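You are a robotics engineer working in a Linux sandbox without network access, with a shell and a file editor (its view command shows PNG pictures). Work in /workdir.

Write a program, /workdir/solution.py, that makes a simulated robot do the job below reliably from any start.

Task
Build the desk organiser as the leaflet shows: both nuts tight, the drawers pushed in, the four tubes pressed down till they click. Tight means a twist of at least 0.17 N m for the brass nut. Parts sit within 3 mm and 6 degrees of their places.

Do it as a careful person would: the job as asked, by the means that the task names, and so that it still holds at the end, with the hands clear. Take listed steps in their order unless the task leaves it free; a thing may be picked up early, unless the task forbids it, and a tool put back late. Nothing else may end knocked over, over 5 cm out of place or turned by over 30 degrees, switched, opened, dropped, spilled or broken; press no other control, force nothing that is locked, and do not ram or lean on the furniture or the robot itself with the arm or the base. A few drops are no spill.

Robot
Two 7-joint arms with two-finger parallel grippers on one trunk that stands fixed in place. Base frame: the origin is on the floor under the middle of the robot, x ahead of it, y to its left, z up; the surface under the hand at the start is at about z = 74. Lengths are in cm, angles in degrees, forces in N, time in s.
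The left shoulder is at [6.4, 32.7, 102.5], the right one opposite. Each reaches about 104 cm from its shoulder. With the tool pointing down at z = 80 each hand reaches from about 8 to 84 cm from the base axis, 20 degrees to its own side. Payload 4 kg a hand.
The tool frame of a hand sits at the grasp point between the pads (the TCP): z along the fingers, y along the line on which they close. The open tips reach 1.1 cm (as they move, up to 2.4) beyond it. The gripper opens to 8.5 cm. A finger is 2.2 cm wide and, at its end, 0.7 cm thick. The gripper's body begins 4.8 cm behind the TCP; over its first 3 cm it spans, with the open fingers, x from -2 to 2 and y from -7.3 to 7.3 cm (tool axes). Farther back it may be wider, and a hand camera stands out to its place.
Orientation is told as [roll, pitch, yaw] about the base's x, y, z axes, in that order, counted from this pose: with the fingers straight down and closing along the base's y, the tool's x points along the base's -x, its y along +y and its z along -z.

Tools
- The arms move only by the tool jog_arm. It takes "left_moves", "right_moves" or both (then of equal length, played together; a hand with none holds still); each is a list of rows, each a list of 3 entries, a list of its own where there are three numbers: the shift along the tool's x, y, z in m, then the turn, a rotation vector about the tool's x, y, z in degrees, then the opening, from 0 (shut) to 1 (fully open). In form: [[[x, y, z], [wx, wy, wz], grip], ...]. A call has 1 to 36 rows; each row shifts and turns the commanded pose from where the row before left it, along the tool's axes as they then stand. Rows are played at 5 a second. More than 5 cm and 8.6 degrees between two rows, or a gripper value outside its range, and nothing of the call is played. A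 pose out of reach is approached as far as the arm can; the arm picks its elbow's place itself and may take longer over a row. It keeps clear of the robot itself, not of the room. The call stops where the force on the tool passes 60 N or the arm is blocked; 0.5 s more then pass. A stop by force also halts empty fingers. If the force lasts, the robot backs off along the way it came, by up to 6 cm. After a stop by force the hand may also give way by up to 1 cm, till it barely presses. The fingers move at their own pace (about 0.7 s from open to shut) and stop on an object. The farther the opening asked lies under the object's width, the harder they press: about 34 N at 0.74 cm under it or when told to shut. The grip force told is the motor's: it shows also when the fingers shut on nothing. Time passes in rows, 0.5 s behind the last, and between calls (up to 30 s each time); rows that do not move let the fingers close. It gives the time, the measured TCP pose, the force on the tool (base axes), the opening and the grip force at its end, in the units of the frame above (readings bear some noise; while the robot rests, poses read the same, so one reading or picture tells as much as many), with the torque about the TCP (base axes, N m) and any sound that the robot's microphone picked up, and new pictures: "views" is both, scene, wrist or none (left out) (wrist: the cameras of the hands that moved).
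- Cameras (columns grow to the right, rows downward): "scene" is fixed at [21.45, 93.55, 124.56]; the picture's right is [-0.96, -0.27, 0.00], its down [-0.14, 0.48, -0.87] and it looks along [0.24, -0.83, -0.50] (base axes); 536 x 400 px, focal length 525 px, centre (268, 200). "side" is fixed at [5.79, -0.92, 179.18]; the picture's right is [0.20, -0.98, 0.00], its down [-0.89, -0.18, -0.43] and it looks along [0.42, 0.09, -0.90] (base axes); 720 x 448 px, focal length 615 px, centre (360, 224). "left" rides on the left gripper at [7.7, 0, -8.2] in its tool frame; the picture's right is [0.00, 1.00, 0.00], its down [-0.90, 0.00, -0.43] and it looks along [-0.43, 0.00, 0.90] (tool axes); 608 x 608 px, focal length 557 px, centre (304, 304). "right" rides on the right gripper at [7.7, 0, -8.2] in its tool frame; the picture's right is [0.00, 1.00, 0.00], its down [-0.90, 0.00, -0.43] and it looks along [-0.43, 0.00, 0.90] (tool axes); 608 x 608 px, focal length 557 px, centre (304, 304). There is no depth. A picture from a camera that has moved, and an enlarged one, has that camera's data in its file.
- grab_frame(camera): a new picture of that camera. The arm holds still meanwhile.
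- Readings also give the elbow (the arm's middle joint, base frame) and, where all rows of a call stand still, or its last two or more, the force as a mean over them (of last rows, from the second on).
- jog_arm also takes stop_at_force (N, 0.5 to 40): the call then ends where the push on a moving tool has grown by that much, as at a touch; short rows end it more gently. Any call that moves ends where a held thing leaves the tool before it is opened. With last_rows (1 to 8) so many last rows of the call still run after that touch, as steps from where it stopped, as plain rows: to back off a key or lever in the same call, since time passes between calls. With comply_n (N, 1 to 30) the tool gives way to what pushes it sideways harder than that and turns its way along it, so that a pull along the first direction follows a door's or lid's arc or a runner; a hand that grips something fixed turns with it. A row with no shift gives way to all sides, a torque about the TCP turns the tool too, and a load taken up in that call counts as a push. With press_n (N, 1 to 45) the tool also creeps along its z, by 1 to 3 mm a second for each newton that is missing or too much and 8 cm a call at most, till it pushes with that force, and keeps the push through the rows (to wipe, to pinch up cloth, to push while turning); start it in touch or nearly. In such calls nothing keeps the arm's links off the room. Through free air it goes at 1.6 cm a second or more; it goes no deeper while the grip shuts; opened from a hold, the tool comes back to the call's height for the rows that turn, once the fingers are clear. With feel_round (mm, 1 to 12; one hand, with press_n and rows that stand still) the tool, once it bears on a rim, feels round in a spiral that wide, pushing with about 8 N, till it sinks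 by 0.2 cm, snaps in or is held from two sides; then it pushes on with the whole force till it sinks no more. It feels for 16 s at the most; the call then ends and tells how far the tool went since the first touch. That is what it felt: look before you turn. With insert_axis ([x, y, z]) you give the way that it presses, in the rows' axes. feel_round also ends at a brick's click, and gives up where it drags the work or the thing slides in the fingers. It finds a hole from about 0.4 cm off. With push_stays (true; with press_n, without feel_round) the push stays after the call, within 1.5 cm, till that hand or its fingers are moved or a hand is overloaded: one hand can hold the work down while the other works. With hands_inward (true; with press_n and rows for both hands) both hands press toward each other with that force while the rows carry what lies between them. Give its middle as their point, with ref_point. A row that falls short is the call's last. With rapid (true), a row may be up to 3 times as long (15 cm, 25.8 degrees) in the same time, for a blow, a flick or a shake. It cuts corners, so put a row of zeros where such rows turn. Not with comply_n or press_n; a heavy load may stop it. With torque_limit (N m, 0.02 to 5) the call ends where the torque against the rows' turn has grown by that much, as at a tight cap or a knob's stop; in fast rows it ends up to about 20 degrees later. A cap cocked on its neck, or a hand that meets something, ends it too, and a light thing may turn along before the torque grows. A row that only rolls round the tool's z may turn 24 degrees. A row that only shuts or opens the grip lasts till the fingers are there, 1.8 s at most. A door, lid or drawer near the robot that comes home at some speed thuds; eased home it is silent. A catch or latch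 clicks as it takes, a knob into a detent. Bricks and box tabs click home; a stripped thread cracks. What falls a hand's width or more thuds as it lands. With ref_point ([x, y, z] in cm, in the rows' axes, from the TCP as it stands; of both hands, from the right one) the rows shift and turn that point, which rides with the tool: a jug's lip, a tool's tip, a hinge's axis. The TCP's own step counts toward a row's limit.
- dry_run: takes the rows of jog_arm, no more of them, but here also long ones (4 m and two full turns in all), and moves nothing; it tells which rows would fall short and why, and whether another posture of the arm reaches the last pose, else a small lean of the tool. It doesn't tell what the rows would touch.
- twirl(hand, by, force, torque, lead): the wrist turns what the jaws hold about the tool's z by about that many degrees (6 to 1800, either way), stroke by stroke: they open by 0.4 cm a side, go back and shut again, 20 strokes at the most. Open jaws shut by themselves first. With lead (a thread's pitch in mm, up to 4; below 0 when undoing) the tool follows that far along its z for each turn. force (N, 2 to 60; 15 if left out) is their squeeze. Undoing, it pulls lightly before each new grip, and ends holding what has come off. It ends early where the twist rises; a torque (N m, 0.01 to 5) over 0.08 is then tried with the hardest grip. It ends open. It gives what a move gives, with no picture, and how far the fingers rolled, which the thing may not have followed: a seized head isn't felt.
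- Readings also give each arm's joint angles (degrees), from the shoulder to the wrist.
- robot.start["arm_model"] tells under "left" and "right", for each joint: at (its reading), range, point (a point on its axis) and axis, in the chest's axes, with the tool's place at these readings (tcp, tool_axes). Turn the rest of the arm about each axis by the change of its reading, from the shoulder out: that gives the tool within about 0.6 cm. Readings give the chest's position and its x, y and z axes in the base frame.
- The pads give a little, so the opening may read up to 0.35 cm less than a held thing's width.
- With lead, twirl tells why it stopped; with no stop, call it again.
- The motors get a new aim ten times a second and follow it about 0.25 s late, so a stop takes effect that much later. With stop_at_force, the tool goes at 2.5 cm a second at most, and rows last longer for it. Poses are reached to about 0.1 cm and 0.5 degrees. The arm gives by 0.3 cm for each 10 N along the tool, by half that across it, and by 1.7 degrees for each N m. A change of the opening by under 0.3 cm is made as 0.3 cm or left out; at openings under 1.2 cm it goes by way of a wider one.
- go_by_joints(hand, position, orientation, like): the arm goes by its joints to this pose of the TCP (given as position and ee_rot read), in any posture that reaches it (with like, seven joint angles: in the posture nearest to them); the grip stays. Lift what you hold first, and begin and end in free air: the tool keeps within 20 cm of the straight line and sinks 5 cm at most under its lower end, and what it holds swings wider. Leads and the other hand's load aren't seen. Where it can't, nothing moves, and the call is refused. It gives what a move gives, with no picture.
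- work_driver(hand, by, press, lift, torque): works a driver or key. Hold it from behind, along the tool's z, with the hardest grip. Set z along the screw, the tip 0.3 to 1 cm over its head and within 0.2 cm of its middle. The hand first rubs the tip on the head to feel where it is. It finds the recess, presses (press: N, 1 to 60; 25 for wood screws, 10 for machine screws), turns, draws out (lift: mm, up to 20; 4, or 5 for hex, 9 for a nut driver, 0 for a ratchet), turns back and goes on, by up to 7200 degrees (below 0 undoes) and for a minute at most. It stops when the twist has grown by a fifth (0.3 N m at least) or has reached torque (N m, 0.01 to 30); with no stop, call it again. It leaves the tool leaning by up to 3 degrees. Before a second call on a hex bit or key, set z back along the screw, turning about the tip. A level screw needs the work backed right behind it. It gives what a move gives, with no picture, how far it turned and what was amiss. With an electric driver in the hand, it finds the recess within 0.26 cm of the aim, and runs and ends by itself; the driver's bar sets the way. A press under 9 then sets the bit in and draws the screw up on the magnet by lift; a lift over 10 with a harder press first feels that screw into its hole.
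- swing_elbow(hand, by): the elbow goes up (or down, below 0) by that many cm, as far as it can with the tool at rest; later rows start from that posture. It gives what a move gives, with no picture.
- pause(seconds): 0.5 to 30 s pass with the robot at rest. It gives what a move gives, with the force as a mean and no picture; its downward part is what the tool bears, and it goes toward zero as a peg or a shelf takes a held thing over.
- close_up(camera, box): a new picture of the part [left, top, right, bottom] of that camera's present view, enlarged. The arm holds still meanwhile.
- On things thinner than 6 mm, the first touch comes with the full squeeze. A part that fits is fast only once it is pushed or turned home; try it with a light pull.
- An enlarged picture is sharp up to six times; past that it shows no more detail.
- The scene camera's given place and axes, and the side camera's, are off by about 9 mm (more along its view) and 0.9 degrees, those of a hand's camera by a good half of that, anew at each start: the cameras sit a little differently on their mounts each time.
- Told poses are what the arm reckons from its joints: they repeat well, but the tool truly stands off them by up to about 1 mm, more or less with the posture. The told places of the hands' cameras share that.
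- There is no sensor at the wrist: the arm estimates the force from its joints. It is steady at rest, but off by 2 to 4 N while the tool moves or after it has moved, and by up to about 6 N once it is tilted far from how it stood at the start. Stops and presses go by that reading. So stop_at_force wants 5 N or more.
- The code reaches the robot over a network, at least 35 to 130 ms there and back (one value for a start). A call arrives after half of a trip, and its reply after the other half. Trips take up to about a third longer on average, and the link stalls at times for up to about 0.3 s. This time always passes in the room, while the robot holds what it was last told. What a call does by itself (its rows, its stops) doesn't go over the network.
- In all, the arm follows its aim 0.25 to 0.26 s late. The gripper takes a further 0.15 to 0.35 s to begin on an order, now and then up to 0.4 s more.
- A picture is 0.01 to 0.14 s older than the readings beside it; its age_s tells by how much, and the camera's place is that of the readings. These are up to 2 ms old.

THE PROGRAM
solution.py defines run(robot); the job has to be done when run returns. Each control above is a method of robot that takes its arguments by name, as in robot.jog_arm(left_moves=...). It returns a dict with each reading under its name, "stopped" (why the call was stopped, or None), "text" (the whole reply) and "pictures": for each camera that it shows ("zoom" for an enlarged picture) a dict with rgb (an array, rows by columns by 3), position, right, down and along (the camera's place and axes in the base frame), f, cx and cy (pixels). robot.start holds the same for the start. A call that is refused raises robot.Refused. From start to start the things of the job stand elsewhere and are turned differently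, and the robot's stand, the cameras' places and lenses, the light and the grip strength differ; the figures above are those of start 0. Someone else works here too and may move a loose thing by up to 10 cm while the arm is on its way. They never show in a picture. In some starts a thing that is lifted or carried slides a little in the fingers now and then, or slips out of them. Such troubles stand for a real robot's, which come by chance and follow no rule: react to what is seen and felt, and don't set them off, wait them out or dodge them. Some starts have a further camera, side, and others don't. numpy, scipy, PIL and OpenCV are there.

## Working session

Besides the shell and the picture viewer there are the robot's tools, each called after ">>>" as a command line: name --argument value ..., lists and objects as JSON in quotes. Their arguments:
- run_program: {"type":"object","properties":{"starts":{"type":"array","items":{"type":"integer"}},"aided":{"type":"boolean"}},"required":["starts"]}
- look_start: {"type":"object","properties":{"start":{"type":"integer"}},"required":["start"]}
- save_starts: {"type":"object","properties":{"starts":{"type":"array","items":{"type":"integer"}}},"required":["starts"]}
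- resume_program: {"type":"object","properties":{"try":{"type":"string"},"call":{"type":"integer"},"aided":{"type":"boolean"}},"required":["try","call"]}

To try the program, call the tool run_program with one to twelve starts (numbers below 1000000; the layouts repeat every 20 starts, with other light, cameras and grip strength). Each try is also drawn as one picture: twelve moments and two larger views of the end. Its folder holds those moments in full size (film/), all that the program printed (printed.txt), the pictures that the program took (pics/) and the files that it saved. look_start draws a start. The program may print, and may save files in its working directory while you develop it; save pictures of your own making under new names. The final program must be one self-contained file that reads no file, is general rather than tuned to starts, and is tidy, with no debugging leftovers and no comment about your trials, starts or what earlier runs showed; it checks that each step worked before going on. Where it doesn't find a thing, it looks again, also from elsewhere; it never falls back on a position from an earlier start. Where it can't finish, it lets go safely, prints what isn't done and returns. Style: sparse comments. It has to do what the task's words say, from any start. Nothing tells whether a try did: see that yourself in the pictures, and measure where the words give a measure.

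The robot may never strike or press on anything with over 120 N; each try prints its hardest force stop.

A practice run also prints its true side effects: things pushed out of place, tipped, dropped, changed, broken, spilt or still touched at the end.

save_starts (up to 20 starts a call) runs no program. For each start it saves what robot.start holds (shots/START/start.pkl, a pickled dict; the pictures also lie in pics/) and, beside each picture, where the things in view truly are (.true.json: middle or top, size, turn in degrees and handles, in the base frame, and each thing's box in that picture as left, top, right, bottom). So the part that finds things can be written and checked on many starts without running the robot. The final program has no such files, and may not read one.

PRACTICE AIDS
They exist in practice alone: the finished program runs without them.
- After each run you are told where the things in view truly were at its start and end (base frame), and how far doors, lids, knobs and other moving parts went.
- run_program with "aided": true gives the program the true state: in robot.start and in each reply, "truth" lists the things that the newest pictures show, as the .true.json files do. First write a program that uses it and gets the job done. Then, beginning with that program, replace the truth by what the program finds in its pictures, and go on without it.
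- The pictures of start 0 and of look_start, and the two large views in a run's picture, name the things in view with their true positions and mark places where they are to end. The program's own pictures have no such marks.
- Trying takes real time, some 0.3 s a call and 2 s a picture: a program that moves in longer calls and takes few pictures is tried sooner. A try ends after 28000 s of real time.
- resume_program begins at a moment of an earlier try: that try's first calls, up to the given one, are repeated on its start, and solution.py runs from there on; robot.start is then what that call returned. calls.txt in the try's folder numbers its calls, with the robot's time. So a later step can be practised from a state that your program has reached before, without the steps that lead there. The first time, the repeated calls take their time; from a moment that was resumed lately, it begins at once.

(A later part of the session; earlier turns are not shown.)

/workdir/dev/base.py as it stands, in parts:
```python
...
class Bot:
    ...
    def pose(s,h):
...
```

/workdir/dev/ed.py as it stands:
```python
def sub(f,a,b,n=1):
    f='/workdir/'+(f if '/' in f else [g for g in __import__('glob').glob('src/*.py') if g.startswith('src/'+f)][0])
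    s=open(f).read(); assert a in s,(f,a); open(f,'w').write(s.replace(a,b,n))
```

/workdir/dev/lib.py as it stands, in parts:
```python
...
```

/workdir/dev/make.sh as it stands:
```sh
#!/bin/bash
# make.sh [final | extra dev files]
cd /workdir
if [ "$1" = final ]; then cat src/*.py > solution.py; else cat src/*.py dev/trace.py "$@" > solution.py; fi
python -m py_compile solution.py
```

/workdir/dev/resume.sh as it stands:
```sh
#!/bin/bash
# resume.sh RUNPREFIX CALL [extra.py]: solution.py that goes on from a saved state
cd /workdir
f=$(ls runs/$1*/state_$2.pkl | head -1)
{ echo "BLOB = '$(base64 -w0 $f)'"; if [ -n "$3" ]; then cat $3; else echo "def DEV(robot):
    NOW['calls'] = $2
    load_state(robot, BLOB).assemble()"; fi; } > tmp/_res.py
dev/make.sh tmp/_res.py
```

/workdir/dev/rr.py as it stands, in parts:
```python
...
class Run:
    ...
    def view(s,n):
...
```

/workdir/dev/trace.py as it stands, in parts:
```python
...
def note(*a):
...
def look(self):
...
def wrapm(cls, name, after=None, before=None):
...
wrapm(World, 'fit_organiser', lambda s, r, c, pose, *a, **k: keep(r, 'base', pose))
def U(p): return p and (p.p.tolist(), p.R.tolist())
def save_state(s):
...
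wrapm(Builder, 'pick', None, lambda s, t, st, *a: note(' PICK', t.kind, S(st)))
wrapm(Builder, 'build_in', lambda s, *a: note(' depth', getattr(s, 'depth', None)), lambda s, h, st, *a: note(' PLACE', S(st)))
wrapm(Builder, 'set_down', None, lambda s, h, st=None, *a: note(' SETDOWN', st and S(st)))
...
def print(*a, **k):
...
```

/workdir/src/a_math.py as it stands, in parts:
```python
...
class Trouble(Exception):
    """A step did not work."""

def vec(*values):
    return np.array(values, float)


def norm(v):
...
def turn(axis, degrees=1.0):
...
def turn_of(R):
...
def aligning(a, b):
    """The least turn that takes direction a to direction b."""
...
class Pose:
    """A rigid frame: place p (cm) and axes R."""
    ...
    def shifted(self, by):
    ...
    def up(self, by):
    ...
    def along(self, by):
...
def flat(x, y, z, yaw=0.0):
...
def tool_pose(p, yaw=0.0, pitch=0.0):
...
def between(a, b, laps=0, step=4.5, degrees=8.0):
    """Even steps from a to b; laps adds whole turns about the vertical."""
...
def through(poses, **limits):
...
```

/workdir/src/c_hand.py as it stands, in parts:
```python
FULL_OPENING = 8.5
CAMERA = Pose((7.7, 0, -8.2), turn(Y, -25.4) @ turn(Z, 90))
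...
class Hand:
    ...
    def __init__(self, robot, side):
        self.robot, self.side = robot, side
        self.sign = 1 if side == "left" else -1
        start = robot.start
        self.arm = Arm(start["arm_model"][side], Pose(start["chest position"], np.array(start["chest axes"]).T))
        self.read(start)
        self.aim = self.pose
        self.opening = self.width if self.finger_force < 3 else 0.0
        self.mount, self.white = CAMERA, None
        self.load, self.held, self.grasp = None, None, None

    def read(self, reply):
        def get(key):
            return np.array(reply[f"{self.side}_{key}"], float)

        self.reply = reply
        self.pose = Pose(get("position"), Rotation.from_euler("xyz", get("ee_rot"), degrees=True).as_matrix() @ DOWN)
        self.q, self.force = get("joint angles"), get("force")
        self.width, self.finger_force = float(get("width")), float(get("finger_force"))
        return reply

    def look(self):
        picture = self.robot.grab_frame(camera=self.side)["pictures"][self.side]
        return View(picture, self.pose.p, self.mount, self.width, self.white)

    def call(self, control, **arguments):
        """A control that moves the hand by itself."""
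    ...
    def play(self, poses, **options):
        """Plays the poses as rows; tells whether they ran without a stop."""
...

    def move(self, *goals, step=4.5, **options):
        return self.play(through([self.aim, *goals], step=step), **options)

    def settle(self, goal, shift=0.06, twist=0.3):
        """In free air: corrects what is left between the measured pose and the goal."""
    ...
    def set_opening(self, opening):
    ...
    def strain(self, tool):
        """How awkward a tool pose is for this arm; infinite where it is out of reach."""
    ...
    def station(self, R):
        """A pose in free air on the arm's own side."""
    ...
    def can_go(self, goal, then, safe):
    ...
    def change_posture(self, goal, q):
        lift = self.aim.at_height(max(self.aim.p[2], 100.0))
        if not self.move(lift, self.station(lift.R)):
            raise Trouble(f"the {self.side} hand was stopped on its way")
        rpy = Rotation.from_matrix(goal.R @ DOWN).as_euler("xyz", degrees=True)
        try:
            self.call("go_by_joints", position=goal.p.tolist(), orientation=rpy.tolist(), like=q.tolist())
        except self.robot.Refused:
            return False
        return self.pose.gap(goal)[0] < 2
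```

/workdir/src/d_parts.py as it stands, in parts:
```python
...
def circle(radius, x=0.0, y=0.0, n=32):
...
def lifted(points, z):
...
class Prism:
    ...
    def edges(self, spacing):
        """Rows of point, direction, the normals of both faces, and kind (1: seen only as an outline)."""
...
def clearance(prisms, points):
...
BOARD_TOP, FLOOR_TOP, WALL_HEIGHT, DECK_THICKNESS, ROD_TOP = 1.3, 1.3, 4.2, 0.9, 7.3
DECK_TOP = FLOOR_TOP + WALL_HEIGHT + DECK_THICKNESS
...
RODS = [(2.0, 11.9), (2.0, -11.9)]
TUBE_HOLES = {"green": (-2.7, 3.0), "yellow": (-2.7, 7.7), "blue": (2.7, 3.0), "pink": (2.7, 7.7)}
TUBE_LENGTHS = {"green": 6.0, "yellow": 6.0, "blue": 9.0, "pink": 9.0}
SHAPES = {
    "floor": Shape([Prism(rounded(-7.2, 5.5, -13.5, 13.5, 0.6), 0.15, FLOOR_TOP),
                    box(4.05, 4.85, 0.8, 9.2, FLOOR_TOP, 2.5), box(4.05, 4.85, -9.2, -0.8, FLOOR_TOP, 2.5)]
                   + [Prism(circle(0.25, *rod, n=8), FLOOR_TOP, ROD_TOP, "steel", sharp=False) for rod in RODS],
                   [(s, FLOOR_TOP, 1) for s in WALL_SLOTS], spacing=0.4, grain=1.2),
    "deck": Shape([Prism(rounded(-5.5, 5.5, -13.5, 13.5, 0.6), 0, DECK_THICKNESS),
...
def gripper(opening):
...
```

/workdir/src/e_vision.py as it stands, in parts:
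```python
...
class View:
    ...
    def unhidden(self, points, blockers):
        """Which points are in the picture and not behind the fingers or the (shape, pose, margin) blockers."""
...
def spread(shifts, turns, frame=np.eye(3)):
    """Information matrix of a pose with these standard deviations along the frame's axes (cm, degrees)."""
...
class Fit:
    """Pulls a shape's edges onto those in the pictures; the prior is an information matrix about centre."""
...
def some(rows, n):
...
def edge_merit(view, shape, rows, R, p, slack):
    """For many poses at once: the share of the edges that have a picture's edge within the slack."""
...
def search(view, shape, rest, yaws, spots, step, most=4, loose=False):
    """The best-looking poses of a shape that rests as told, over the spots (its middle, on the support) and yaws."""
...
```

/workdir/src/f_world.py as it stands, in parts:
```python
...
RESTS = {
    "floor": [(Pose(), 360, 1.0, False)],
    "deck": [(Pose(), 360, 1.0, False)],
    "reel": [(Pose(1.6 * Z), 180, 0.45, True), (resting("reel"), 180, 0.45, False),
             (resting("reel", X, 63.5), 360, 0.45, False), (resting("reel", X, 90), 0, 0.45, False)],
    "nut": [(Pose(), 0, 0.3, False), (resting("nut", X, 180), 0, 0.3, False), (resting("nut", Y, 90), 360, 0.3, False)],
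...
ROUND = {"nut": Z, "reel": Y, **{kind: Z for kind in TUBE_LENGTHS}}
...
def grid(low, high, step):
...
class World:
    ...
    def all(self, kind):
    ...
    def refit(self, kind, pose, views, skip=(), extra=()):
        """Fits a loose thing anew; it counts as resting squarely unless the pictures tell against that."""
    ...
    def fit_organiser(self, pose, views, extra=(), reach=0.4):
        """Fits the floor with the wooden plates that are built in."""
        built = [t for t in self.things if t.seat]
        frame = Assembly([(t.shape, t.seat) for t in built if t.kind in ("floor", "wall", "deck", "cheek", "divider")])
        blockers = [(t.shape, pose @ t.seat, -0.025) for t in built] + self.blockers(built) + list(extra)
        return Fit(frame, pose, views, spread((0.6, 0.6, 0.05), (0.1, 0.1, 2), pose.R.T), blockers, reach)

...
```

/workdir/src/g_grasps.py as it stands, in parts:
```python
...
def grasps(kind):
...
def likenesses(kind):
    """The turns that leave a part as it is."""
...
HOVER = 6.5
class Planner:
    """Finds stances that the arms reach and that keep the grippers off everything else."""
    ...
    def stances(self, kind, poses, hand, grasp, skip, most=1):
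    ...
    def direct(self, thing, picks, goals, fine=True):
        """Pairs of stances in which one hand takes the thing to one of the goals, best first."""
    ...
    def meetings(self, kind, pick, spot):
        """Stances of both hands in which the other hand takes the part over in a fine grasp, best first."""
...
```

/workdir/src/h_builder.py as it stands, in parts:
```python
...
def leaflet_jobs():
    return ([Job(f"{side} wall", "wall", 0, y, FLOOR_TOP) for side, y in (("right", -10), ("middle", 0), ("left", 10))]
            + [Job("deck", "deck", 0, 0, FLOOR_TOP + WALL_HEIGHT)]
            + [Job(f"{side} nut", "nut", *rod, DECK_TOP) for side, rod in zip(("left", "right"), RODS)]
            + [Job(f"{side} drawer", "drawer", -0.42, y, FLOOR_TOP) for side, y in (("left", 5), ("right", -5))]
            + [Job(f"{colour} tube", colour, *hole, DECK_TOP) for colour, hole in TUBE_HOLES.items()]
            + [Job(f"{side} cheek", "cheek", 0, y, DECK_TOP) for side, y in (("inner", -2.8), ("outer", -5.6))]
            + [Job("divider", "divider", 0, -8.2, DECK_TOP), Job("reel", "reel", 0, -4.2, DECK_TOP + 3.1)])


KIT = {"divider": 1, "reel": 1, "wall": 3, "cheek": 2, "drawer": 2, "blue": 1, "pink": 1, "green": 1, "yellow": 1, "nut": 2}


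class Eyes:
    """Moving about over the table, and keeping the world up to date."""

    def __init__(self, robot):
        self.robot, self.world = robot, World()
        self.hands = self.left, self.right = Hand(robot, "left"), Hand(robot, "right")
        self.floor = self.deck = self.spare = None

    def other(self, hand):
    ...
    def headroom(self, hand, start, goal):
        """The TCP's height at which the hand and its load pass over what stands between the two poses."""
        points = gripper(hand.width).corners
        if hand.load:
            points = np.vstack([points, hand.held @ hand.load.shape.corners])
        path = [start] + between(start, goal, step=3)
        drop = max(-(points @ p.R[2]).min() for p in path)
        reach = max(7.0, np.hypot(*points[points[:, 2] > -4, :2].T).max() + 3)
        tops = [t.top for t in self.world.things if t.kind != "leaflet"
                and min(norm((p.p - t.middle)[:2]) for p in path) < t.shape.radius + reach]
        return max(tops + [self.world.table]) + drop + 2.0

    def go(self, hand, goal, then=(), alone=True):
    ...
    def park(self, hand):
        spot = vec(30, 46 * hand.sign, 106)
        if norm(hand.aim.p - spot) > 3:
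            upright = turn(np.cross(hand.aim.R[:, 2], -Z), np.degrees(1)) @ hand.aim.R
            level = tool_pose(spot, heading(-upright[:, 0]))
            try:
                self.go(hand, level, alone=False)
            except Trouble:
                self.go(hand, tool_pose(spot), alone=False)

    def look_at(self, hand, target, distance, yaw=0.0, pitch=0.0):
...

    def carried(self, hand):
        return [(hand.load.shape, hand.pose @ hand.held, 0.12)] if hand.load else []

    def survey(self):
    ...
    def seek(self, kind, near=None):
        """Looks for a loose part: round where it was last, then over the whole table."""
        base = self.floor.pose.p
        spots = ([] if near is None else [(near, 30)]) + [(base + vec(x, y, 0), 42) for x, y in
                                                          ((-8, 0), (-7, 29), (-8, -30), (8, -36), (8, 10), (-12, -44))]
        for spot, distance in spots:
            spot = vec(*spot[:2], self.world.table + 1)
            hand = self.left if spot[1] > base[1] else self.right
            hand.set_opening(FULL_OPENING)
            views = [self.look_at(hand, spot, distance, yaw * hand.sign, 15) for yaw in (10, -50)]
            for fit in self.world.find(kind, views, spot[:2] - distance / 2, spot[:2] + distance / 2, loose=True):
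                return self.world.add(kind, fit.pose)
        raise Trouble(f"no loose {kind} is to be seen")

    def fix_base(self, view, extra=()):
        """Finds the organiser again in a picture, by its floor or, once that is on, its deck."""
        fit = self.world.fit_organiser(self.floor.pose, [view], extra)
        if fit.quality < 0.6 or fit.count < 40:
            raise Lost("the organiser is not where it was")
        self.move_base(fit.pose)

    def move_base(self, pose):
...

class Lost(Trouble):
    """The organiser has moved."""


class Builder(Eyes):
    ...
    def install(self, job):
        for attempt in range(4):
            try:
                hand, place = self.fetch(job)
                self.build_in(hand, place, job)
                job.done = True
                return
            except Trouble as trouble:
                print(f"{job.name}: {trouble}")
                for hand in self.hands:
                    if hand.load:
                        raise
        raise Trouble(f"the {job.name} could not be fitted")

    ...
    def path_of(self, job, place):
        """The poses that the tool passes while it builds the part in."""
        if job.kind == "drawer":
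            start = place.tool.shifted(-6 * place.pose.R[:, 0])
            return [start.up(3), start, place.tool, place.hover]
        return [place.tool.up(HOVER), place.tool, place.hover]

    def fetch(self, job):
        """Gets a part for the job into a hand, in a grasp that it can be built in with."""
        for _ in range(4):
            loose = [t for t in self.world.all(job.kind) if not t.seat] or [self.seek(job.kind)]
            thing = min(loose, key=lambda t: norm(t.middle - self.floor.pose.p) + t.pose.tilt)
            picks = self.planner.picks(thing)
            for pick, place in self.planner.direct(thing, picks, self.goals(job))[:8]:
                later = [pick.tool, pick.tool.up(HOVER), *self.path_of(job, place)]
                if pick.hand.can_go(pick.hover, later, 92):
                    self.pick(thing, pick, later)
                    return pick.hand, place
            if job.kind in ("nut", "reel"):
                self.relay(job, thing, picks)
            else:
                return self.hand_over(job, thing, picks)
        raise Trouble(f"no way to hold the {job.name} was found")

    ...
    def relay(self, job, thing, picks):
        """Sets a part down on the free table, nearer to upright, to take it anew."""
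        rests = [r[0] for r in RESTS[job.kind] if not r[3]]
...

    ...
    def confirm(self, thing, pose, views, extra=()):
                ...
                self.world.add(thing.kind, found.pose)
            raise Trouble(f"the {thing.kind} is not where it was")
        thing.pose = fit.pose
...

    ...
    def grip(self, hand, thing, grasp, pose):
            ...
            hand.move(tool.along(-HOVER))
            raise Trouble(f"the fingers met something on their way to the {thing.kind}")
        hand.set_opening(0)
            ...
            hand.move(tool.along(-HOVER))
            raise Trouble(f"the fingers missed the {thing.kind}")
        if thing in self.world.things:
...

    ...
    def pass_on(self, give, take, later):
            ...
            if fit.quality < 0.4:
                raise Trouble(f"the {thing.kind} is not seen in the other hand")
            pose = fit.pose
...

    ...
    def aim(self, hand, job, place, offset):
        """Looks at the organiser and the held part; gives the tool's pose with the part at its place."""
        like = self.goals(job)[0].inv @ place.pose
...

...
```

View /workdir/tmp/a.png

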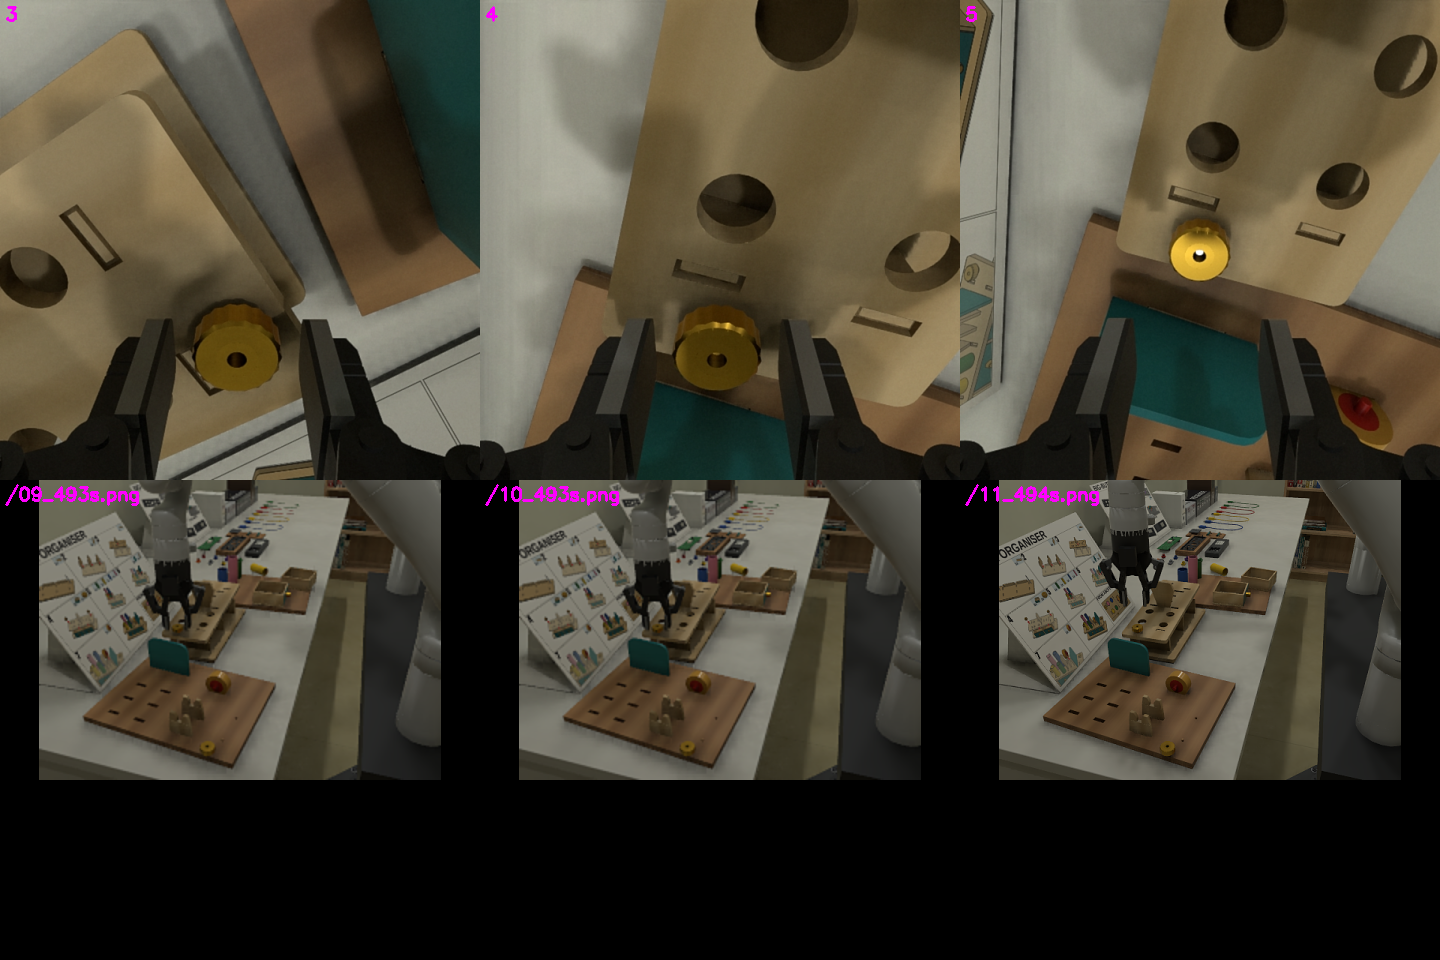

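```bash
cd /workdir && cat > tmp/x.py <<'EOF'
exec(open('dev/rr.py').read())
R=Run('009')
fl=flat(56.47,10.99,73.98,-0.2)
for n,turned in zip(range(6),(120,480,1200,2000,2631,2631)):
    v=R.view(n)
    best=None
    for t in (0,-2,-4,-6):
        p=fl@Pose((0,10.3,5.5))@Pose(R=turn(X,t))@Pose((0,-10.3,0))
        f=Fit(SHAPES['deck'],p,[v],spread((.3,.3,.2),(2,.5,1)),[(SHAPES['nut'],fl@flat(2,11.9,6.6),0.3)])
        if best is None or f.support>best.support: best=f
    d=best.pose
    rod=d@vec(2,11.9,0.9)
    g=max((Fit(SHAPES['nut'],Pose(rod+z*Z),[v],spread((.05,.05,.3),(.3,.3,.1))) for z in (0,.25,.5)),key=lambda f:f.support)
    print(turned,'deck',d.p,turn_of(d.R),round(best.support,2),'nut',g.pose.p,round(g.support,2),'gap',g.pose.p-rod)
EOF
python tmp/x.py
```

```text
120 deck [56.5  10.97 79.49] [-0.    0.1  -0.24] 0.99 nut [58.53 22.89 80.79] 0.87 gap [-0.03  0.03  0.41]
480 deck [56.53 10.99 79.48] [-0.02  0.1  -0.25] 0.99 nut [58.55 22.9  80.72] 0.85 gap [-0.04  0.02  0.35]
1200 deck [56.53 11.   79.48] [-0.02  0.09 -0.22] 0.99 nut [58.54 22.91 80.56] 0.87 gap [-0.04  0.01  0.19]
2000 deck [56.44 11.   79.54] [-0.46  0.02 -0.  ] 0.97 nut [58.41 22.9  80.37] 0.83 gap [-0.03 -0.01  0.02]
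2631 deck [56.46 11.08 80.52] [-5.8   0.12  0.24] 0.99 nut [58.41 22.98 80.25] 0.84 gap [-0.01 -0.03  0.04]
2631 deck [56.42 11.08 80.5 ] [-5.8   0.08  0.2 ] 0.99 nut [58.38 22.99 80.21] 0.94 gap [-0.01 -0.03  0.01]
```

```bash
cd /workdir && python - <<'EOF'
exec(open('dev/ed.py').read())
sub('a','''def vec(*values)''','''class Dropped(Trouble):
    """A part has left the fingers."""


class Lost(Trouble):
    """The organiser has moved."""


def vec(*values)''')
sub('c','''        self.width, self.finger_force = float(get("width")), float(get("finger_force"))
        return reply
''','''        self.width, self.finger_force = float(get("width")), float(get("finger_force"))
        if self.load and self.width < min(self.grasp.width, 2.0) / 2:
            self.aim = self.pose
            raise Dropped(f"the {self.load.kind} slipped out of the fingers")
        return reply
''')
sub('c','''        self.read(start)
        self.aim = self.pose
        self.opening = self.width if self.finger_force < 3 else 0.0
        self.mount, self.white = CAMERA, None
        self.load, self.held, self.grasp = None, None, None
''','''        self.load, self.held, self.grasp = None, None, None
        self.mount, self.white = CAMERA, None
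        self.read(start)
        self.aim, self.opening = self.pose, self.width
''')
sub('c','''    def move(self, *goals, step=4.5, **options):
        return self.play(through([self.aim, *goals], step=step), **options)
''','''    def move(self, *goals, step=4.5):
        if not self.play(through([self.aim, *goals], step=step)) or self.pose.gap(goals[-1])[0] > 1.5:
            raise Trouble(f"the {self.side} hand was stopped on its way")

    def touch(self, goal, force, step=0.2):
        """Moves toward the goal till it meets that force."""
        self.play(between(self.aim, goal, step=step), stop_at_force=force)

    def feel_in(self, force, radius):
        """Feels round on a rim for the way down."""
        self.play([self.aim] * 8, press_n=force, feel_round=radius, insert_axis=(-self.aim.R[2]).tolist())

    def heard(self, sound):
        return sound in self.reply["text"]
''')
sub('c','''        if not self.move(lift, self.station(lift.R)):
            raise Trouble(f"the {self.side} hand was stopped on its way")
''','''        self.move(lift, self.station(lift.R))
''')
s=open('src/h_builder.py').read()
a=s.index('class Eyes:'); b=s.index('class Lost(Trouble)')
eyes=s[a:b]
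open('src/h_eyes.py','w').write('\n\nKIT = {"divider": 1, "reel": 1, "wall": 3, "cheek": 2, "drawer": 2, "blue": 1, "pink": 1, "green": 1, "yellow": 1, "nut": 2}\n\n\n'+eyes.rstrip()+'\n')
import os; os.rename('src/h_builder.py','tmp/h_builder_old.py')
sub('h','''            upright = turn(np.cross(hand.aim.R[:, 2], -Z), np.degrees(1)) @ hand.aim.R
''','''            upright = aligning(hand.aim.R[:, 2], -Z) @ hand.aim.R
''')
sub('h','''        if fit.quality < 0.6 or fit.count < 40:
            raise Lost("the organiser is not where it was")
        self.move_base(fit.pose)
''','''        if fit.support < 0.6 or fit.count < 30:
            raise Lost("the organiser is not where it was")
        self.move_base(fit.pose)

    def find_base(self):
        """Looks for the organiser round where it was last."""
        last, top = self.floor.pose, self.deck if self.deck.seat else self.floor
        spots = lifted(grid(last.p[:2] - 13, last.p[:2] + 13, 1.0), last.p[2])
        hand = self.looker(last.p)
        for yaw, pitch in ((0, 5), (45, 10), (-45, 10)):
            view = self.look_at(hand, last.p + 3 * Z, 44, yaw, pitch)
            found = search(view, top.shape, top.seat, last.yaw + np.arange(-35, 36, 3.5), spots, 1.0)
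            fits = [self.world.fit_organiser(pose @ top.seat.inv, [view], reach=0.8) for _, pose in found[:4]]
            fit = max(fits, key=lambda f: f.support, default=None)
            if fit and fit.support > 0.6:
                return self.move_base(self.world.fit_organiser(fit.pose, [view]).pose)
        raise Trouble("the organiser is not to be seen")
''')
sub('h','''    def carried(self''','''    def looker(self, spot):
        """The free hand that is nearer to the spot, with its fingers out of the way."""
        hand = min(self.hands, key=lambda h: norm(h.arm.shoulder - spot) + 1000 * bool(h.load))
        hand.set_opening(FULL_OPENING)
        return hand

    def carried(self''')
sub('h','''            hand = self.left if spot[1] > base[1] else self.right
            hand.set_opening(FULL_OPENING)
''','''            hand = self.looker(spot)
''')
sub('h','''        reach = max(7.0, np.hypot(*points[points[:, 2] > -4, :2].T).max() + 3)''','''        reach = max(9.0, np.hypot(*points[points[:, 2] > -4, :2].T).max() + 4)''')
sub('f','''        return Fit(frame, pose, views, spread((0.6, 0.6, 0.05), (0.1, 0.1, 2), pose.R.T), blockers, reach)''',
'''        return Fit(frame, pose, views, spread((0.6, 0.6, 0.06), (0.15, 0.15, 2), pose.R.T), blockers, reach,
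                   flat(*pose.p[:2], self.table, pose.yaw))''')
EOF
cat > src/i_handling.py <<'EOF'


class Handler(Eyes):
    """Taking parts, passing them from hand to hand and setting them down."""

    def __init__(self, robot):
        super().__init__(robot)
        self.planner = Planner(self.world, self.hands)

    def confirm(self, thing, pose, views):
        fit = self.world.refit(thing.kind, pose, views, [thing])
        if fit.support < 0.55 or fit.colour < 0.4:
            self.world.things.remove(thing)
            self.seek(thing.kind, thing.middle)
            raise Trouble(f"the {thing.kind} is not where it was")
        thing.pose = fit.pose
        return fit.pose

    def pick(self, thing, stance, later):
        hand, grasp = stance.hand, stance.grasp
        hand.set_opening(grasp.opening)
        self.go(hand, stance.hover, later)
        views = [hand.look()]
        pose = self.confirm(thing, stance.pose, views)
        hand.move((pose @ grasp.tool).along(-3.0))
        views.append(hand.look())
        pose = self.confirm(thing, pose, views)
        self.grip(hand, thing, grasp, pose)
        self.world.things.remove(thing)
        hand.move(hand.aim.up(1.5), step=0.5)

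    def grip(self, hand, thing, grasp, pose):
        tool = pose @ grasp.tool
        hand.move(tool.along(-2.6))
        hand.touch(tool, 8, 0.5)
        if hand.pose.gap(tool)[0] > 0.3:
            raise Trouble(f"the fingers met something on their way to the {thing.kind}")
        hand.set_opening(0)
        if abs(hand.width - grasp.width) > 0.3:
            hand.set_opening(grasp.opening)
            raise Trouble(f"the fingers missed the {thing.kind}")
        held = hand.pose.inv @ pose
        R = aligning(held.R @ grasp.tool.R[:, 1], Y) @ held.R
        hand.load, hand.grasp, hand.held = thing, grasp, Pose(held @ grasp.point * (1, 0, 1) - R @ grasp.point, R)

    def put_off(self, hand):
        """Enters the held part among the things on the table."""
        thing, hand.load = hand.load, None
        thing.pose = hand.pose @ hand.held
        self.world.things.append(thing)
        return thing

    def release(self, hand):
        thing = self.put_off(hand)
        hand.set_opening(hand.grasp.opening)
        hand.move(hand.aim.along(-HOVER))
        return thing

    def feel_hold(self, hand, view):
        """Finds how the part sits in the fingers; it may have slid or turned between the pads."""
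        shape, pose, point = hand.load.shape, view.tool @ hand.held, hand.grasp.point

        def fitted(start, slack):
            about = np.eye(6)
            about[:3, 3:] = -np.radians(np.cross(np.eye(3), point))
            prior = spread((0.1 * slack, 0.08, 0.07 * slack), (0.7, 1.5 * slack, 0.5), (view.tool.inv @ start).R.T)
            if hand.load.kind in ROUND:
                prior[3:, 3:] += 10 * np.outer(ROUND[hand.load.kind], ROUND[hand.load.kind])
            return Fit(shape, start, [view], about.T @ prior @ about, reach=0.25)

        fit = fitted(pose, 1)
        slid = max((fitted(p, 3) for p in slides(view, shape, pose, point)), key=lambda f: f.support)
        if slid.support > fit.support + 0.05:
            fit = slid
        if fit.support < 0.5:
            raise Trouble(f"the {hand.load.kind} is not made out in the fingers")
        hand.held = view.tool.inv @ fit.pose
        return fit

    def pass_on(self, give, take, later):
        giver, taker = give.hand, take.hand
        thing = giver.load
        self.go(giver, give.tool, [give.hover])
        self.feel_hold(giver, giver.look())
        taker.set_opening(take.grasp.opening)
        pose = giver.pose @ giver.held @ give.pose.inv @ take.pose
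        self.go(taker, (pose @ take.grasp.tool).along(-HOVER - 4), later, alone=False)
        fingers = [(gripper(giver.width), giver.pose, 0.15)]
        views = []
        for back in (HOVER, 3.0):
            taker.move((pose @ take.grasp.tool).along(-back))
            views.append(taker.look())
            fit = self.world.fit(thing.kind, pose, views, extra=fingers, slack=2)
            if fit.support < 0.5:
                raise Trouble(f"the {thing.kind} is not seen in the other hand")
            pose = fit.pose
        self.grip(taker, thing, take.grasp, pose)
        giver.load = None
        giver.set_opening(give.grasp.opening)
        giver.move(giver.aim.along(-HOVER - 3))

    def set_down(self, hand, place):
        self.go(hand, place.tool.up(2), [place.tool, place.hover])
        self.feel_hold(hand, hand.look())
        low = min((hand.aim @ hand.held @ hand.load.shape.corners)[:, 2].min(),
                  (hand.aim @ gripper(hand.width).corners)[:, 2].min() - 0.05) - self.world.table
        hand.move(hand.aim.up(0.6 - low))
        hand.touch(hand.aim.up(-0.6), 6)
        self.release(hand)

    def free_spots(self, thing):
        spots = sorted(grid((-3, -8), (3, 8), 2) + self.spare[:2], key=lambda s: norm(s - self.spare[:2]))
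        points = circle(thing.shape.radius + 3, n=16)
        return [s for s in spots if all(clearance(t.shape.prisms, t.pose.inv @ lifted(points + s, self.world.table + 0.6)).min() > 1.5
                                        for t in self.world.things if t is not thing)]

    def relay(self, thing, picks):
        """Sets a part down on the free table, nearer to upright, to take it anew."""
        rests = [r[0] for r in RESTS[thing.kind] if not r[3]]
        for rest in sorted(rests, key=lambda r: r.tilt):
            goals = [flat(*spot, self.world.table, yaw) @ rest for spot in self.free_spots(thing)[:2]
                     for yaw in (range(0, 360, 45) if rest.tilt or thing.kind != "nut" else (0,))]
            for pick, place in self.planner.direct(thing, picks, goals, fine=False)[:8]:
                later = [pick.tool, pick.tool.up(HOVER), place.tool.up(HOVER), place.tool, place.hover]
                if pick.hand.can_go(pick.hover, later, 92):
                    self.pick(thing, pick, later)
                    return self.set_down(pick.hand, place)
        raise Trouble(f"no way to hold the {thing.kind} was found")
EOF
cat >> src/e_vision.py <<'EOF'


def slides(view, shape, pose, point, most=4):
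    """The best-looking poses of a held shape that has slid between the pads, or turned there about the point."""
    steps = np.array(list(itertools.product(np.arange(-0.9, 1, 0.15), np.arange(-0.6, 1.6, 0.15), np.arange(-24, 25, 3))))
    R = Rotation.from_rotvec(np.outer(steps[:, 2], view.tool.R[:, 1]), degrees=True).as_matrix() @ pose.R
    p = pose @ point + steps[:, :2] @ view.tool.R[:, ::2].T - R @ point
    rows = np.flatnonzero(view.unhidden(pose @ shape.edges[:, :3], [(shape, pose, -0.05)]))
    merit = edge_merit(view, shape, rows[some(rows, 150)], R, p, 0.1)
    best = []
    for i in np.argsort(-merit)[:300]:
        if len(best) < most and all(norm((steps[i] - steps[k]) / (0.35, 0.35, 7)) > 1 for k in best):
            best.append(i)
    return [pose] + [Pose(p[i], R[i]) for i in best]
EOF
cat > src/j_builder.py <<'EOF'


PITCH, NUT_TORQUE = 0.08, 0.25
DRAWER_OUT = 4.6


class Job:
    def __init__(self, name, kind, x, y, z):
        self.name, self.kind, self.seat = name, kind, flat(x, y, z)
        self.thing, self.done = None, False


def leaflet_jobs():
    return ([Job(f"{side} wall", "wall", 0, y, FLOOR_TOP) for side, y in (("right", -10), ("middle", 0), ("left", 10))]
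            + [Job("deck", "deck", 0, 0, FLOOR_TOP + WALL_HEIGHT)]
            + [Job(f"{side} nut", "nut", *rod, DECK_TOP) for side, rod in zip(("left", "right"), RODS)]
            + [Job(f"{side} drawer", "drawer", -0.42, y, FLOOR_TOP) for side, y in (("left", 5), ("right", -5))]
            + [Job(f"{colour} tube", colour, *hole, DECK_TOP) for colour, hole in TUBE_HOLES.items()]
            + [Job(f"{side} cheek", "cheek", 0, y, DECK_TOP) for side, y in (("inner", -2.8), ("outer", -5.6))]
            + [Job("divider", "divider", 0, -8.2, DECK_TOP), Job("reel", "reel", 0, -4.2, DECK_TOP + 3.1)])


def rolls(tool):
    return [tool @ Pose(R=turn(Z, a)) for a in (85, 0, -85, 0)]


class Builder(Handler):
    def __init__(self, robot):
        super().__init__(robot)
        self.jobs = leaflet_jobs()

    def build(self):
        self.survey()
        self.assemble()

    def assemble(self):
        for job in self.jobs:
            if not job.done:
                self.install(job)
        for hand in self.hands:
            self.park(hand)

    def install(self, job):
        trouble = None
        for _ in range(6):
            try:
                if trouble:
                    self.recover(trouble)
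                if not job.thing:
                    self.build_in(*self.fetch(job), job)
                self.finish(job)
                job.done = True
                return
            except Trouble as error:
                print(f"{job.name}: {error}")
                trouble = error
        raise Trouble(f"the {job.name} could not be fitted")

    def recover(self, trouble):
        """Backs the hands off and brings the world up to date."""
        lost = []
        for hand in self.hands:
            try:
                hand.call("pause", seconds=0.5)
            except Dropped:
                lost.append((hand.load.kind, hand.pose.p))
                hand.load = None
        for hand in sorted(self.hands, key=lambda h: bool(h.load)):
            if hand.aim.p[2] < 97:
                hand.move(hand.aim.up(3) if hand.load else hand.aim.along(-HOVER))
        if isinstance(trouble, Lost):
            self.find_base()
        for kind, spot in lost:
            self.seek(kind, spot)

    def goal(self, job):
        """Where the hand lets go of the part."""
        seat = self.floor.pose @ job.seat
        return seat @ Pose(-DRAWER_OUT * X) if job.kind == "drawer" else seat

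    def path_of(self, job, place):
        """The poses that the tool passes while it builds the part in."""
        if job.kind == "drawer":
            start = place.tool.shifted(-6 * place.pose.R[:, 0])
            return [start.up(3), start, place.tool, place.hover]
        return [place.tool.up(HOVER), place.tool, *(rolls(place.tool) if job.kind == "nut" else ()), place.hover]

    def fetch(self, job):
        """Gets a part for the job into a hand, in a grasp that it can be built in with."""
        for hand in self.hands:
            if hand.load:
                for place in self.planner.stances(job.kind, [self.goal(job)], hand, hand.grasp, []):
                    return hand, place
        for _ in range(4):
            loose = [t for t in self.world.all(job.kind) if not t.seat] or [self.seek(job.kind)]
            thing = min(loose, key=lambda t: norm(t.middle - self.floor.pose.p) + t.pose.tilt)
            picks = self.planner.picks(thing)
            for pick, place in self.planner.direct(thing, picks, [self.goal(job)])[:8]:
                later = [pick.tool, pick.tool.up(HOVER), *self.path_of(job, place)]
                if pick.hand.can_go(pick.hover, later, 92):
                    self.pick(thing, pick, later)
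                    return pick.hand, place
            if job.kind not in ("nut", "reel", "drawer", "deck"):
                return self.hand_over(job, thing, picks)
            self.relay(thing, picks)
        raise Trouble(f"no way to hold the {job.name} was found")

    def hand_over(self, job, thing, picks):
        spot = vec(np.clip(self.spare[0], 40, 50), np.clip(self.spare[1], -6, 6), self.world.table + 17)
        for pick in sorted(picks, key=lambda s: s.cost)[:6]:
            for give, take in itertools.islice(self.planner.meetings(job.kind, pick, spot), 8):
                for place in self.planner.stances(job.kind, [self.goal(job)], take.hand, take.grasp, [thing], 2):
                    first, second = [pick.tool, pick.tool.up(HOVER), give.tool, give.hover], [take.tool, *self.path_of(job, place)]
                    if pick.hand.can_go(pick.hover, first, 92) and take.hand.can_go(take.hover, second, 92):
                        self.pick(thing, pick, first)
                        self.pass_on(give, take, second)
                        return take.hand, place
        raise Trouble(f"no way to hold the {job.name} was found")

    def aim(self, hand, job, place, offset):
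        """Looks at the organiser and the held part; gives the tool's pose with the part at its place."""
        like = min(likenesses(job.kind), key=lambda k: (self.goal(job) @ k).gap(place.pose)[1])
        self.go(hand, (self.goal(job) @ like @ hand.held.inv).shifted(self.floor.pose.R @ offset), self.path_of(job, place)[1:])
        view = hand.look()
        self.feel_hold(hand, view)
        self.fix_base(view, self.carried(hand))
        return self.goal(job) @ like @ hand.held.inv

    def build_in(self, hand, place, job):
        if job.kind == "drawer":
            return self.slide_in(hand, place, job)
        entry = {"deck": 1.8, "nut": 0.9, "reel": 1.7}.get(job.kind, 0.8)
        force, rest = {"nut": (6, 0.68), "reel": (6, 0.25)}.get(job.kind, (14, 0.25))
        goal = self.aim(hand, job, place, vec(4, 0, 6) if job.kind == "deck" else (entry + 1.2) * Z)
        hand.move(goal.up(entry + 1.2))
        hand.settle(goal.up(entry + 0.4))
        hand.touch(goal.up(-0.3), force)
        if job.kind in TUBE_LENGTHS and not hand.heard("click"):
            hand.touch(goal.up(-1.2), 30, 0.15)
        if hand.pose.p[2] - goal.p[2] > rest:
            hand.feel_in(force, 3)
        if hand.pose.p[2] - goal.p[2] > rest:
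            raise Trouble(f"the {job.kind} does not go into its place")
        if job.kind == "nut":
            thing = self.put_off(hand)
            self.twirl(hand, 360)
            hand.move(hand.aim.along(-HOVER))
        else:
            thing = self.release(hand)
        self.check(hand, job, thing, 0.55 if job.kind == "nut" else 0.25)

    def slide_in(self, hand, place, job):
        goal = self.aim(hand, job, place, vec(-6.5, 0, 1.5))
        way = self.floor.pose.R[:, 0]
        start = goal.shifted(-(4.47 + 5.5 + 0.4 - DRAWER_OUT + job.seat.p[0]) * way)
        hand.move(start.up(1.0))
        hand.settle(start.up(0.12))
        hand.touch(goal.up(0.12), 8, 0.3)
        if (goal.p - hand.pose.p) @ way > 1.0:
            hand.move(start.up(0.3))
            raise Trouble("the drawer does not go into its place")
        job.thing = self.release(hand)
        job.thing.seat = job.seat @ Pose(-DRAWER_OUT * X)
        self.fix_base(hand.look())

    def measure(self, job, thing, view):
        """The part's fit in the picture, and its pose counted from its place."""
        others = [(t.shape, t.pose, -0.025) for t in self.world.things if t.seat and t is not thing]
        fit = self.world.fit(job.kind, thing.pose, [view], [t for t in self.world.things if t.seat] + [thing], others, slack=2)
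        off = min(((self.floor.pose @ job.seat).inv @ fit.pose @ k for k in likenesses(job.kind)), key=lambda p: Pose().gap(p)[1])
        return fit, off

    def check(self, hand, job, thing, tolerance):
        """Looks whether the part that was let go sits at its place."""
        view = hand.look()
        loose = thing.pose
        like = min(likenesses(job.kind), key=lambda k: (loose @ k).gap(self.floor.pose @ job.seat)[1])
        thing.seat = job.seat.up(0.35) if job.kind == "nut" else job.seat
        self.move_base(self.floor.pose)
        job.thing = thing
        self.fix_base(view)
        fit, off = self.measure(job, thing, view)
        if fit.support < 0.55 or norm(off.p) > tolerance or off.tilt > 4:
            job.thing, thing.seat, thing.pose = None, None, fit.pose
            raise Trouble(f"the {job.kind} does not sit at its place")

    def finish(self, job):
        if job.kind == "drawer":
            self.push_home(job)
        elif job.kind == "nut":
            self.run_down(job)
            nuts = [j for j in self.jobs if j.kind == "nut"]
            if all(j.thing for j in nuts):
                for nut in nuts[::-1] + nuts[1:]:
                    self.tighten(nut)

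    def twirl(self, hand, by):
        """Screws a nut on; tells whether it got tight."""
        text = hand.call("twirl", by=by, force=20, torque=NUT_TORQUE, lead=10 * PITCH)["text"]
        hand.opening = hand.width if hand.width > 3 else 0.0
        hand.set_opening(3.8)
        return "rose to the torque" in text

    def over_nut(self, job):
        """Brings a hand over a nut on its rod and looks; gives the hand, its pose at the nut and the gap under the nut."""
        grasp = grasps("nut")[0]
        options = [s for hand in self.hands for s in self.planner.stances("nut", [job.thing.pose], hand, grasp, [job.thing], 5)]
        for stance in sorted(options, key=lambda s: s.cost + s.hand.aim.gap(s.tool)[0] / 30):
            hand, later = stance.hand, [stance.tool, *rolls(stance.tool)]
            if hand.can_go(stance.hover, later, 92):
                hand.set_opening(grasp.opening)
                self.go(hand, stance.tool.along(-3.5), later)
                view = hand.look()
                self.fix_base(view)
                fit, off = self.measure(job, job.thing, view)
                if fit.support < 0.55 or norm(off.p[:2]) > 0.3:
                    self.world.things.remove(job.thing)
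                    job.thing = None
                    raise Trouble("the nut is not on its rod")
                job.thing.seat = job.seat.up(off.p[2])
                self.move_base(self.floor.pose)
                return hand, Pose(job.thing.pose @ grasp.tool.p, stance.tool.R), off.p[2]
        raise Trouble(f"no hand reaches the {job.name}")

    def screw(self, hand, tool, job, by):
        hand.settle(tool.along(-1.6))
        hand.touch(tool, 8, 0.4)
        if hand.pose.gap(tool)[0] > 0.3:
            raise Trouble("the fingers met something on their way to the nut")
        tight = self.twirl(hand, by)
        job.thing.seat = job.seat.up(max(job.thing.seat.p[2] - job.seat.p[2] - PITCH * by / 360, 0))
        self.move_base(self.floor.pose)
        hand.move(hand.aim.along(-3.5))
        return tight

    def run_down(self, job):
        """Leaves the nut just clear of the deck: pressing alone, it would lever the deck's other end up."""
        for _ in range(8):
            hand, tool, gap = self.over_nut(job)
            if gap < 0.07:
                return
            self.screw(hand, tool, job, min(720, 360 * (gap - 0.04) / PITCH))
        raise Trouble("the nut does not run down")

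    def tighten(self, job):
        for _ in range(3):
            hand, tool, gap = self.over_nut(job)
            if self.screw(hand, tool, job, 640) and gap < 0.15:
                return
        raise Trouble("the nut does not get tight")

    def push_home(self, job):
        """Pushes the drawer in by its knob with the fingertips."""
        knob = self.floor.pose @ job.seat @ vec(-5.8, 0, 2.2)
        R = tool_pose(knob, self.floor.pose.yaw, -15).R
        home, way = Pose(knob - R @ vec(-1.1, 0, 1.7), R), self.floor.pose.R[:, 0]
        hand = min(self.hands, key=lambda h: h.strain(home) + h.aim.gap(home)[0] / 30)
        hand.set_opening(0.6)
        self.go(hand, home.shifted(-(DRAWER_OUT + 1.5) * way), [home])
        hand.touch(home.shifted(0.1 * way), 6, 0.3)
        hand.move(hand.aim.shifted(-2 * way), hand.aim.shifted(-5 * way).up(7))
        job.thing.seat = job.seat
        self.move_base(self.floor.pose)
        view = hand.look()
        self.fix_base(view)
        self.measure(job, job.thing, view)


def run(robot):
    Builder(robot).build()
EOF
python - <<'EOF'
exec(open('dev/ed.py').read())
sub('dev/trace.py',"lambda s, *a: note(' depth', getattr(s, 'depth', None))","None")
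sub('dev/trace.py',"def U(p)","""wrapm(Builder, 'measure', lambda s, r, c, job, *a: note('     off', job.name, r[1].p, turn_of(r[1].R)))
wrapm(Builder, 'aim', lambda s, r, c, *a: note('     goal', r.p))
def U(p)""")
EOF
sed -i 's/s.floor, s.deck = s.world.all(.floor.)\[0\], s.world.all(.deck.)\[0\]/&; s.floor.seat = Pose()/' dev/trace.py
dev/resume.sh 007 138
```

```text
(no output)
```

>>> resume_program --try "runs/007_start0" --call 138

```text
start 0: the program ran to its end; ended at 681 s after 144 calls; force stops 0; side effects: none; picture: runs/010_start0/film.png
truly, at the start (base frame, cm): organiser floor middle [55.6, 11.0, 77.6], turned -90.0 degrees; handled deck middle [40.0, 11.0, 77.9], turned -90.0 degrees; side wall middle [58.4, 46.8, 77.4], turned -95.0 degrees; side wall middle [57.9, 42.3, 77.4], turned -95.0 degrees; side wall middle [57.5, 37.8, 77.4], turned -95.0 degrees; little drawer middle [43.4, -11.0, 77.2], turned -88.0 degrees; little drawer middle [37.8, -25.2, 77.2], turned -9.0 degrees; forked cheek middle [46.9, 47.8, 77.1], turned -95.0 degrees; forked cheek middle [46.5, 43.4, 77.1], turned -95.0 degrees; tape reel middle [44.7, 34.5, 76.9], turned -95.0 degrees; note divider middle [56.9, 31.3, 78.6], turned -95.0 degrees; brass nut middle [40.9, 50.7, 76.0], turned -67.0 degrees; brass nut middle [39.2, 38.5, 76.0], turned -10.0 degrees; pencil tube middle [58.5, -19.3, 79.4], turned 92.0 degrees; pencil tube middle [58.0, -8.1, 79.4], turned 92.0 degrees; pencil tube middle [53.6, -33.9, 75.5], turned 149.0 degrees
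truly, at the end (base frame, cm): organiser floor middle [55.8, 11.0, 77.6], turned -90.0 degrees; handled deck middle [56.6, 11.2, 83.8], turned -90.0 degrees; side wall middle [56.6, 21.0, 77.4], turned -90.0 degrees; side wall middle [56.6, 11.0, 77.4], turned -90.0 degrees; side wall middle [56.7, 1.0, 77.4], turned -90.0 degrees; little drawer middle [43.4, -11.0, 77.2], turned -88.0 degrees; little drawer middle [37.8, -25.2, 77.2], turned -9.0 degrees; forked cheek middle [46.9, 47.8, 77.1], turned -95.0 degrees; forked cheek middle [46.5, 43.3, 77.1], turned -95.0 degrees; tape reel middle [44.6, 34.5, 76.9], turned -95.0 degrees; note divider middle [56.9, 31.3, 78.6], turned -96.0 degrees; brass nut middle [58.7, -0.9, 81.8], turned -61.0 degrees; brass nut middle [58.6, 22.9, 81.1], turned -163.0 degrees; pencil tube middle [58.5, -19.3, 79.4], turned 92.0 degrees; pencil tube middle [58.0, -8.1, 79.4], turned 92.0 degrees; pencil tube middle [53.6, -33.9, 75.5], turned 149.0 degrees
right nut: the organiser is not where it was
right nut: the organiser is not where it was
right nut: the organiser is not where it was
right nut: the organiser is not where it was
right nut: the organiser is not where it was
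right nut: the organiser is not where it was
"solution.py", line 1622, in assemble
    self.install(job)
    ~~~~~~~~~~~~^^^^^
  File "solution.py", line 1908, in f
    r = g(self, *a, **k)
  File "solution.py", line 1640, in install
    raise Trouble(f"the {job.name} could not be fitted")
<run_path>.Trouble: the right nut could not be fitted
```

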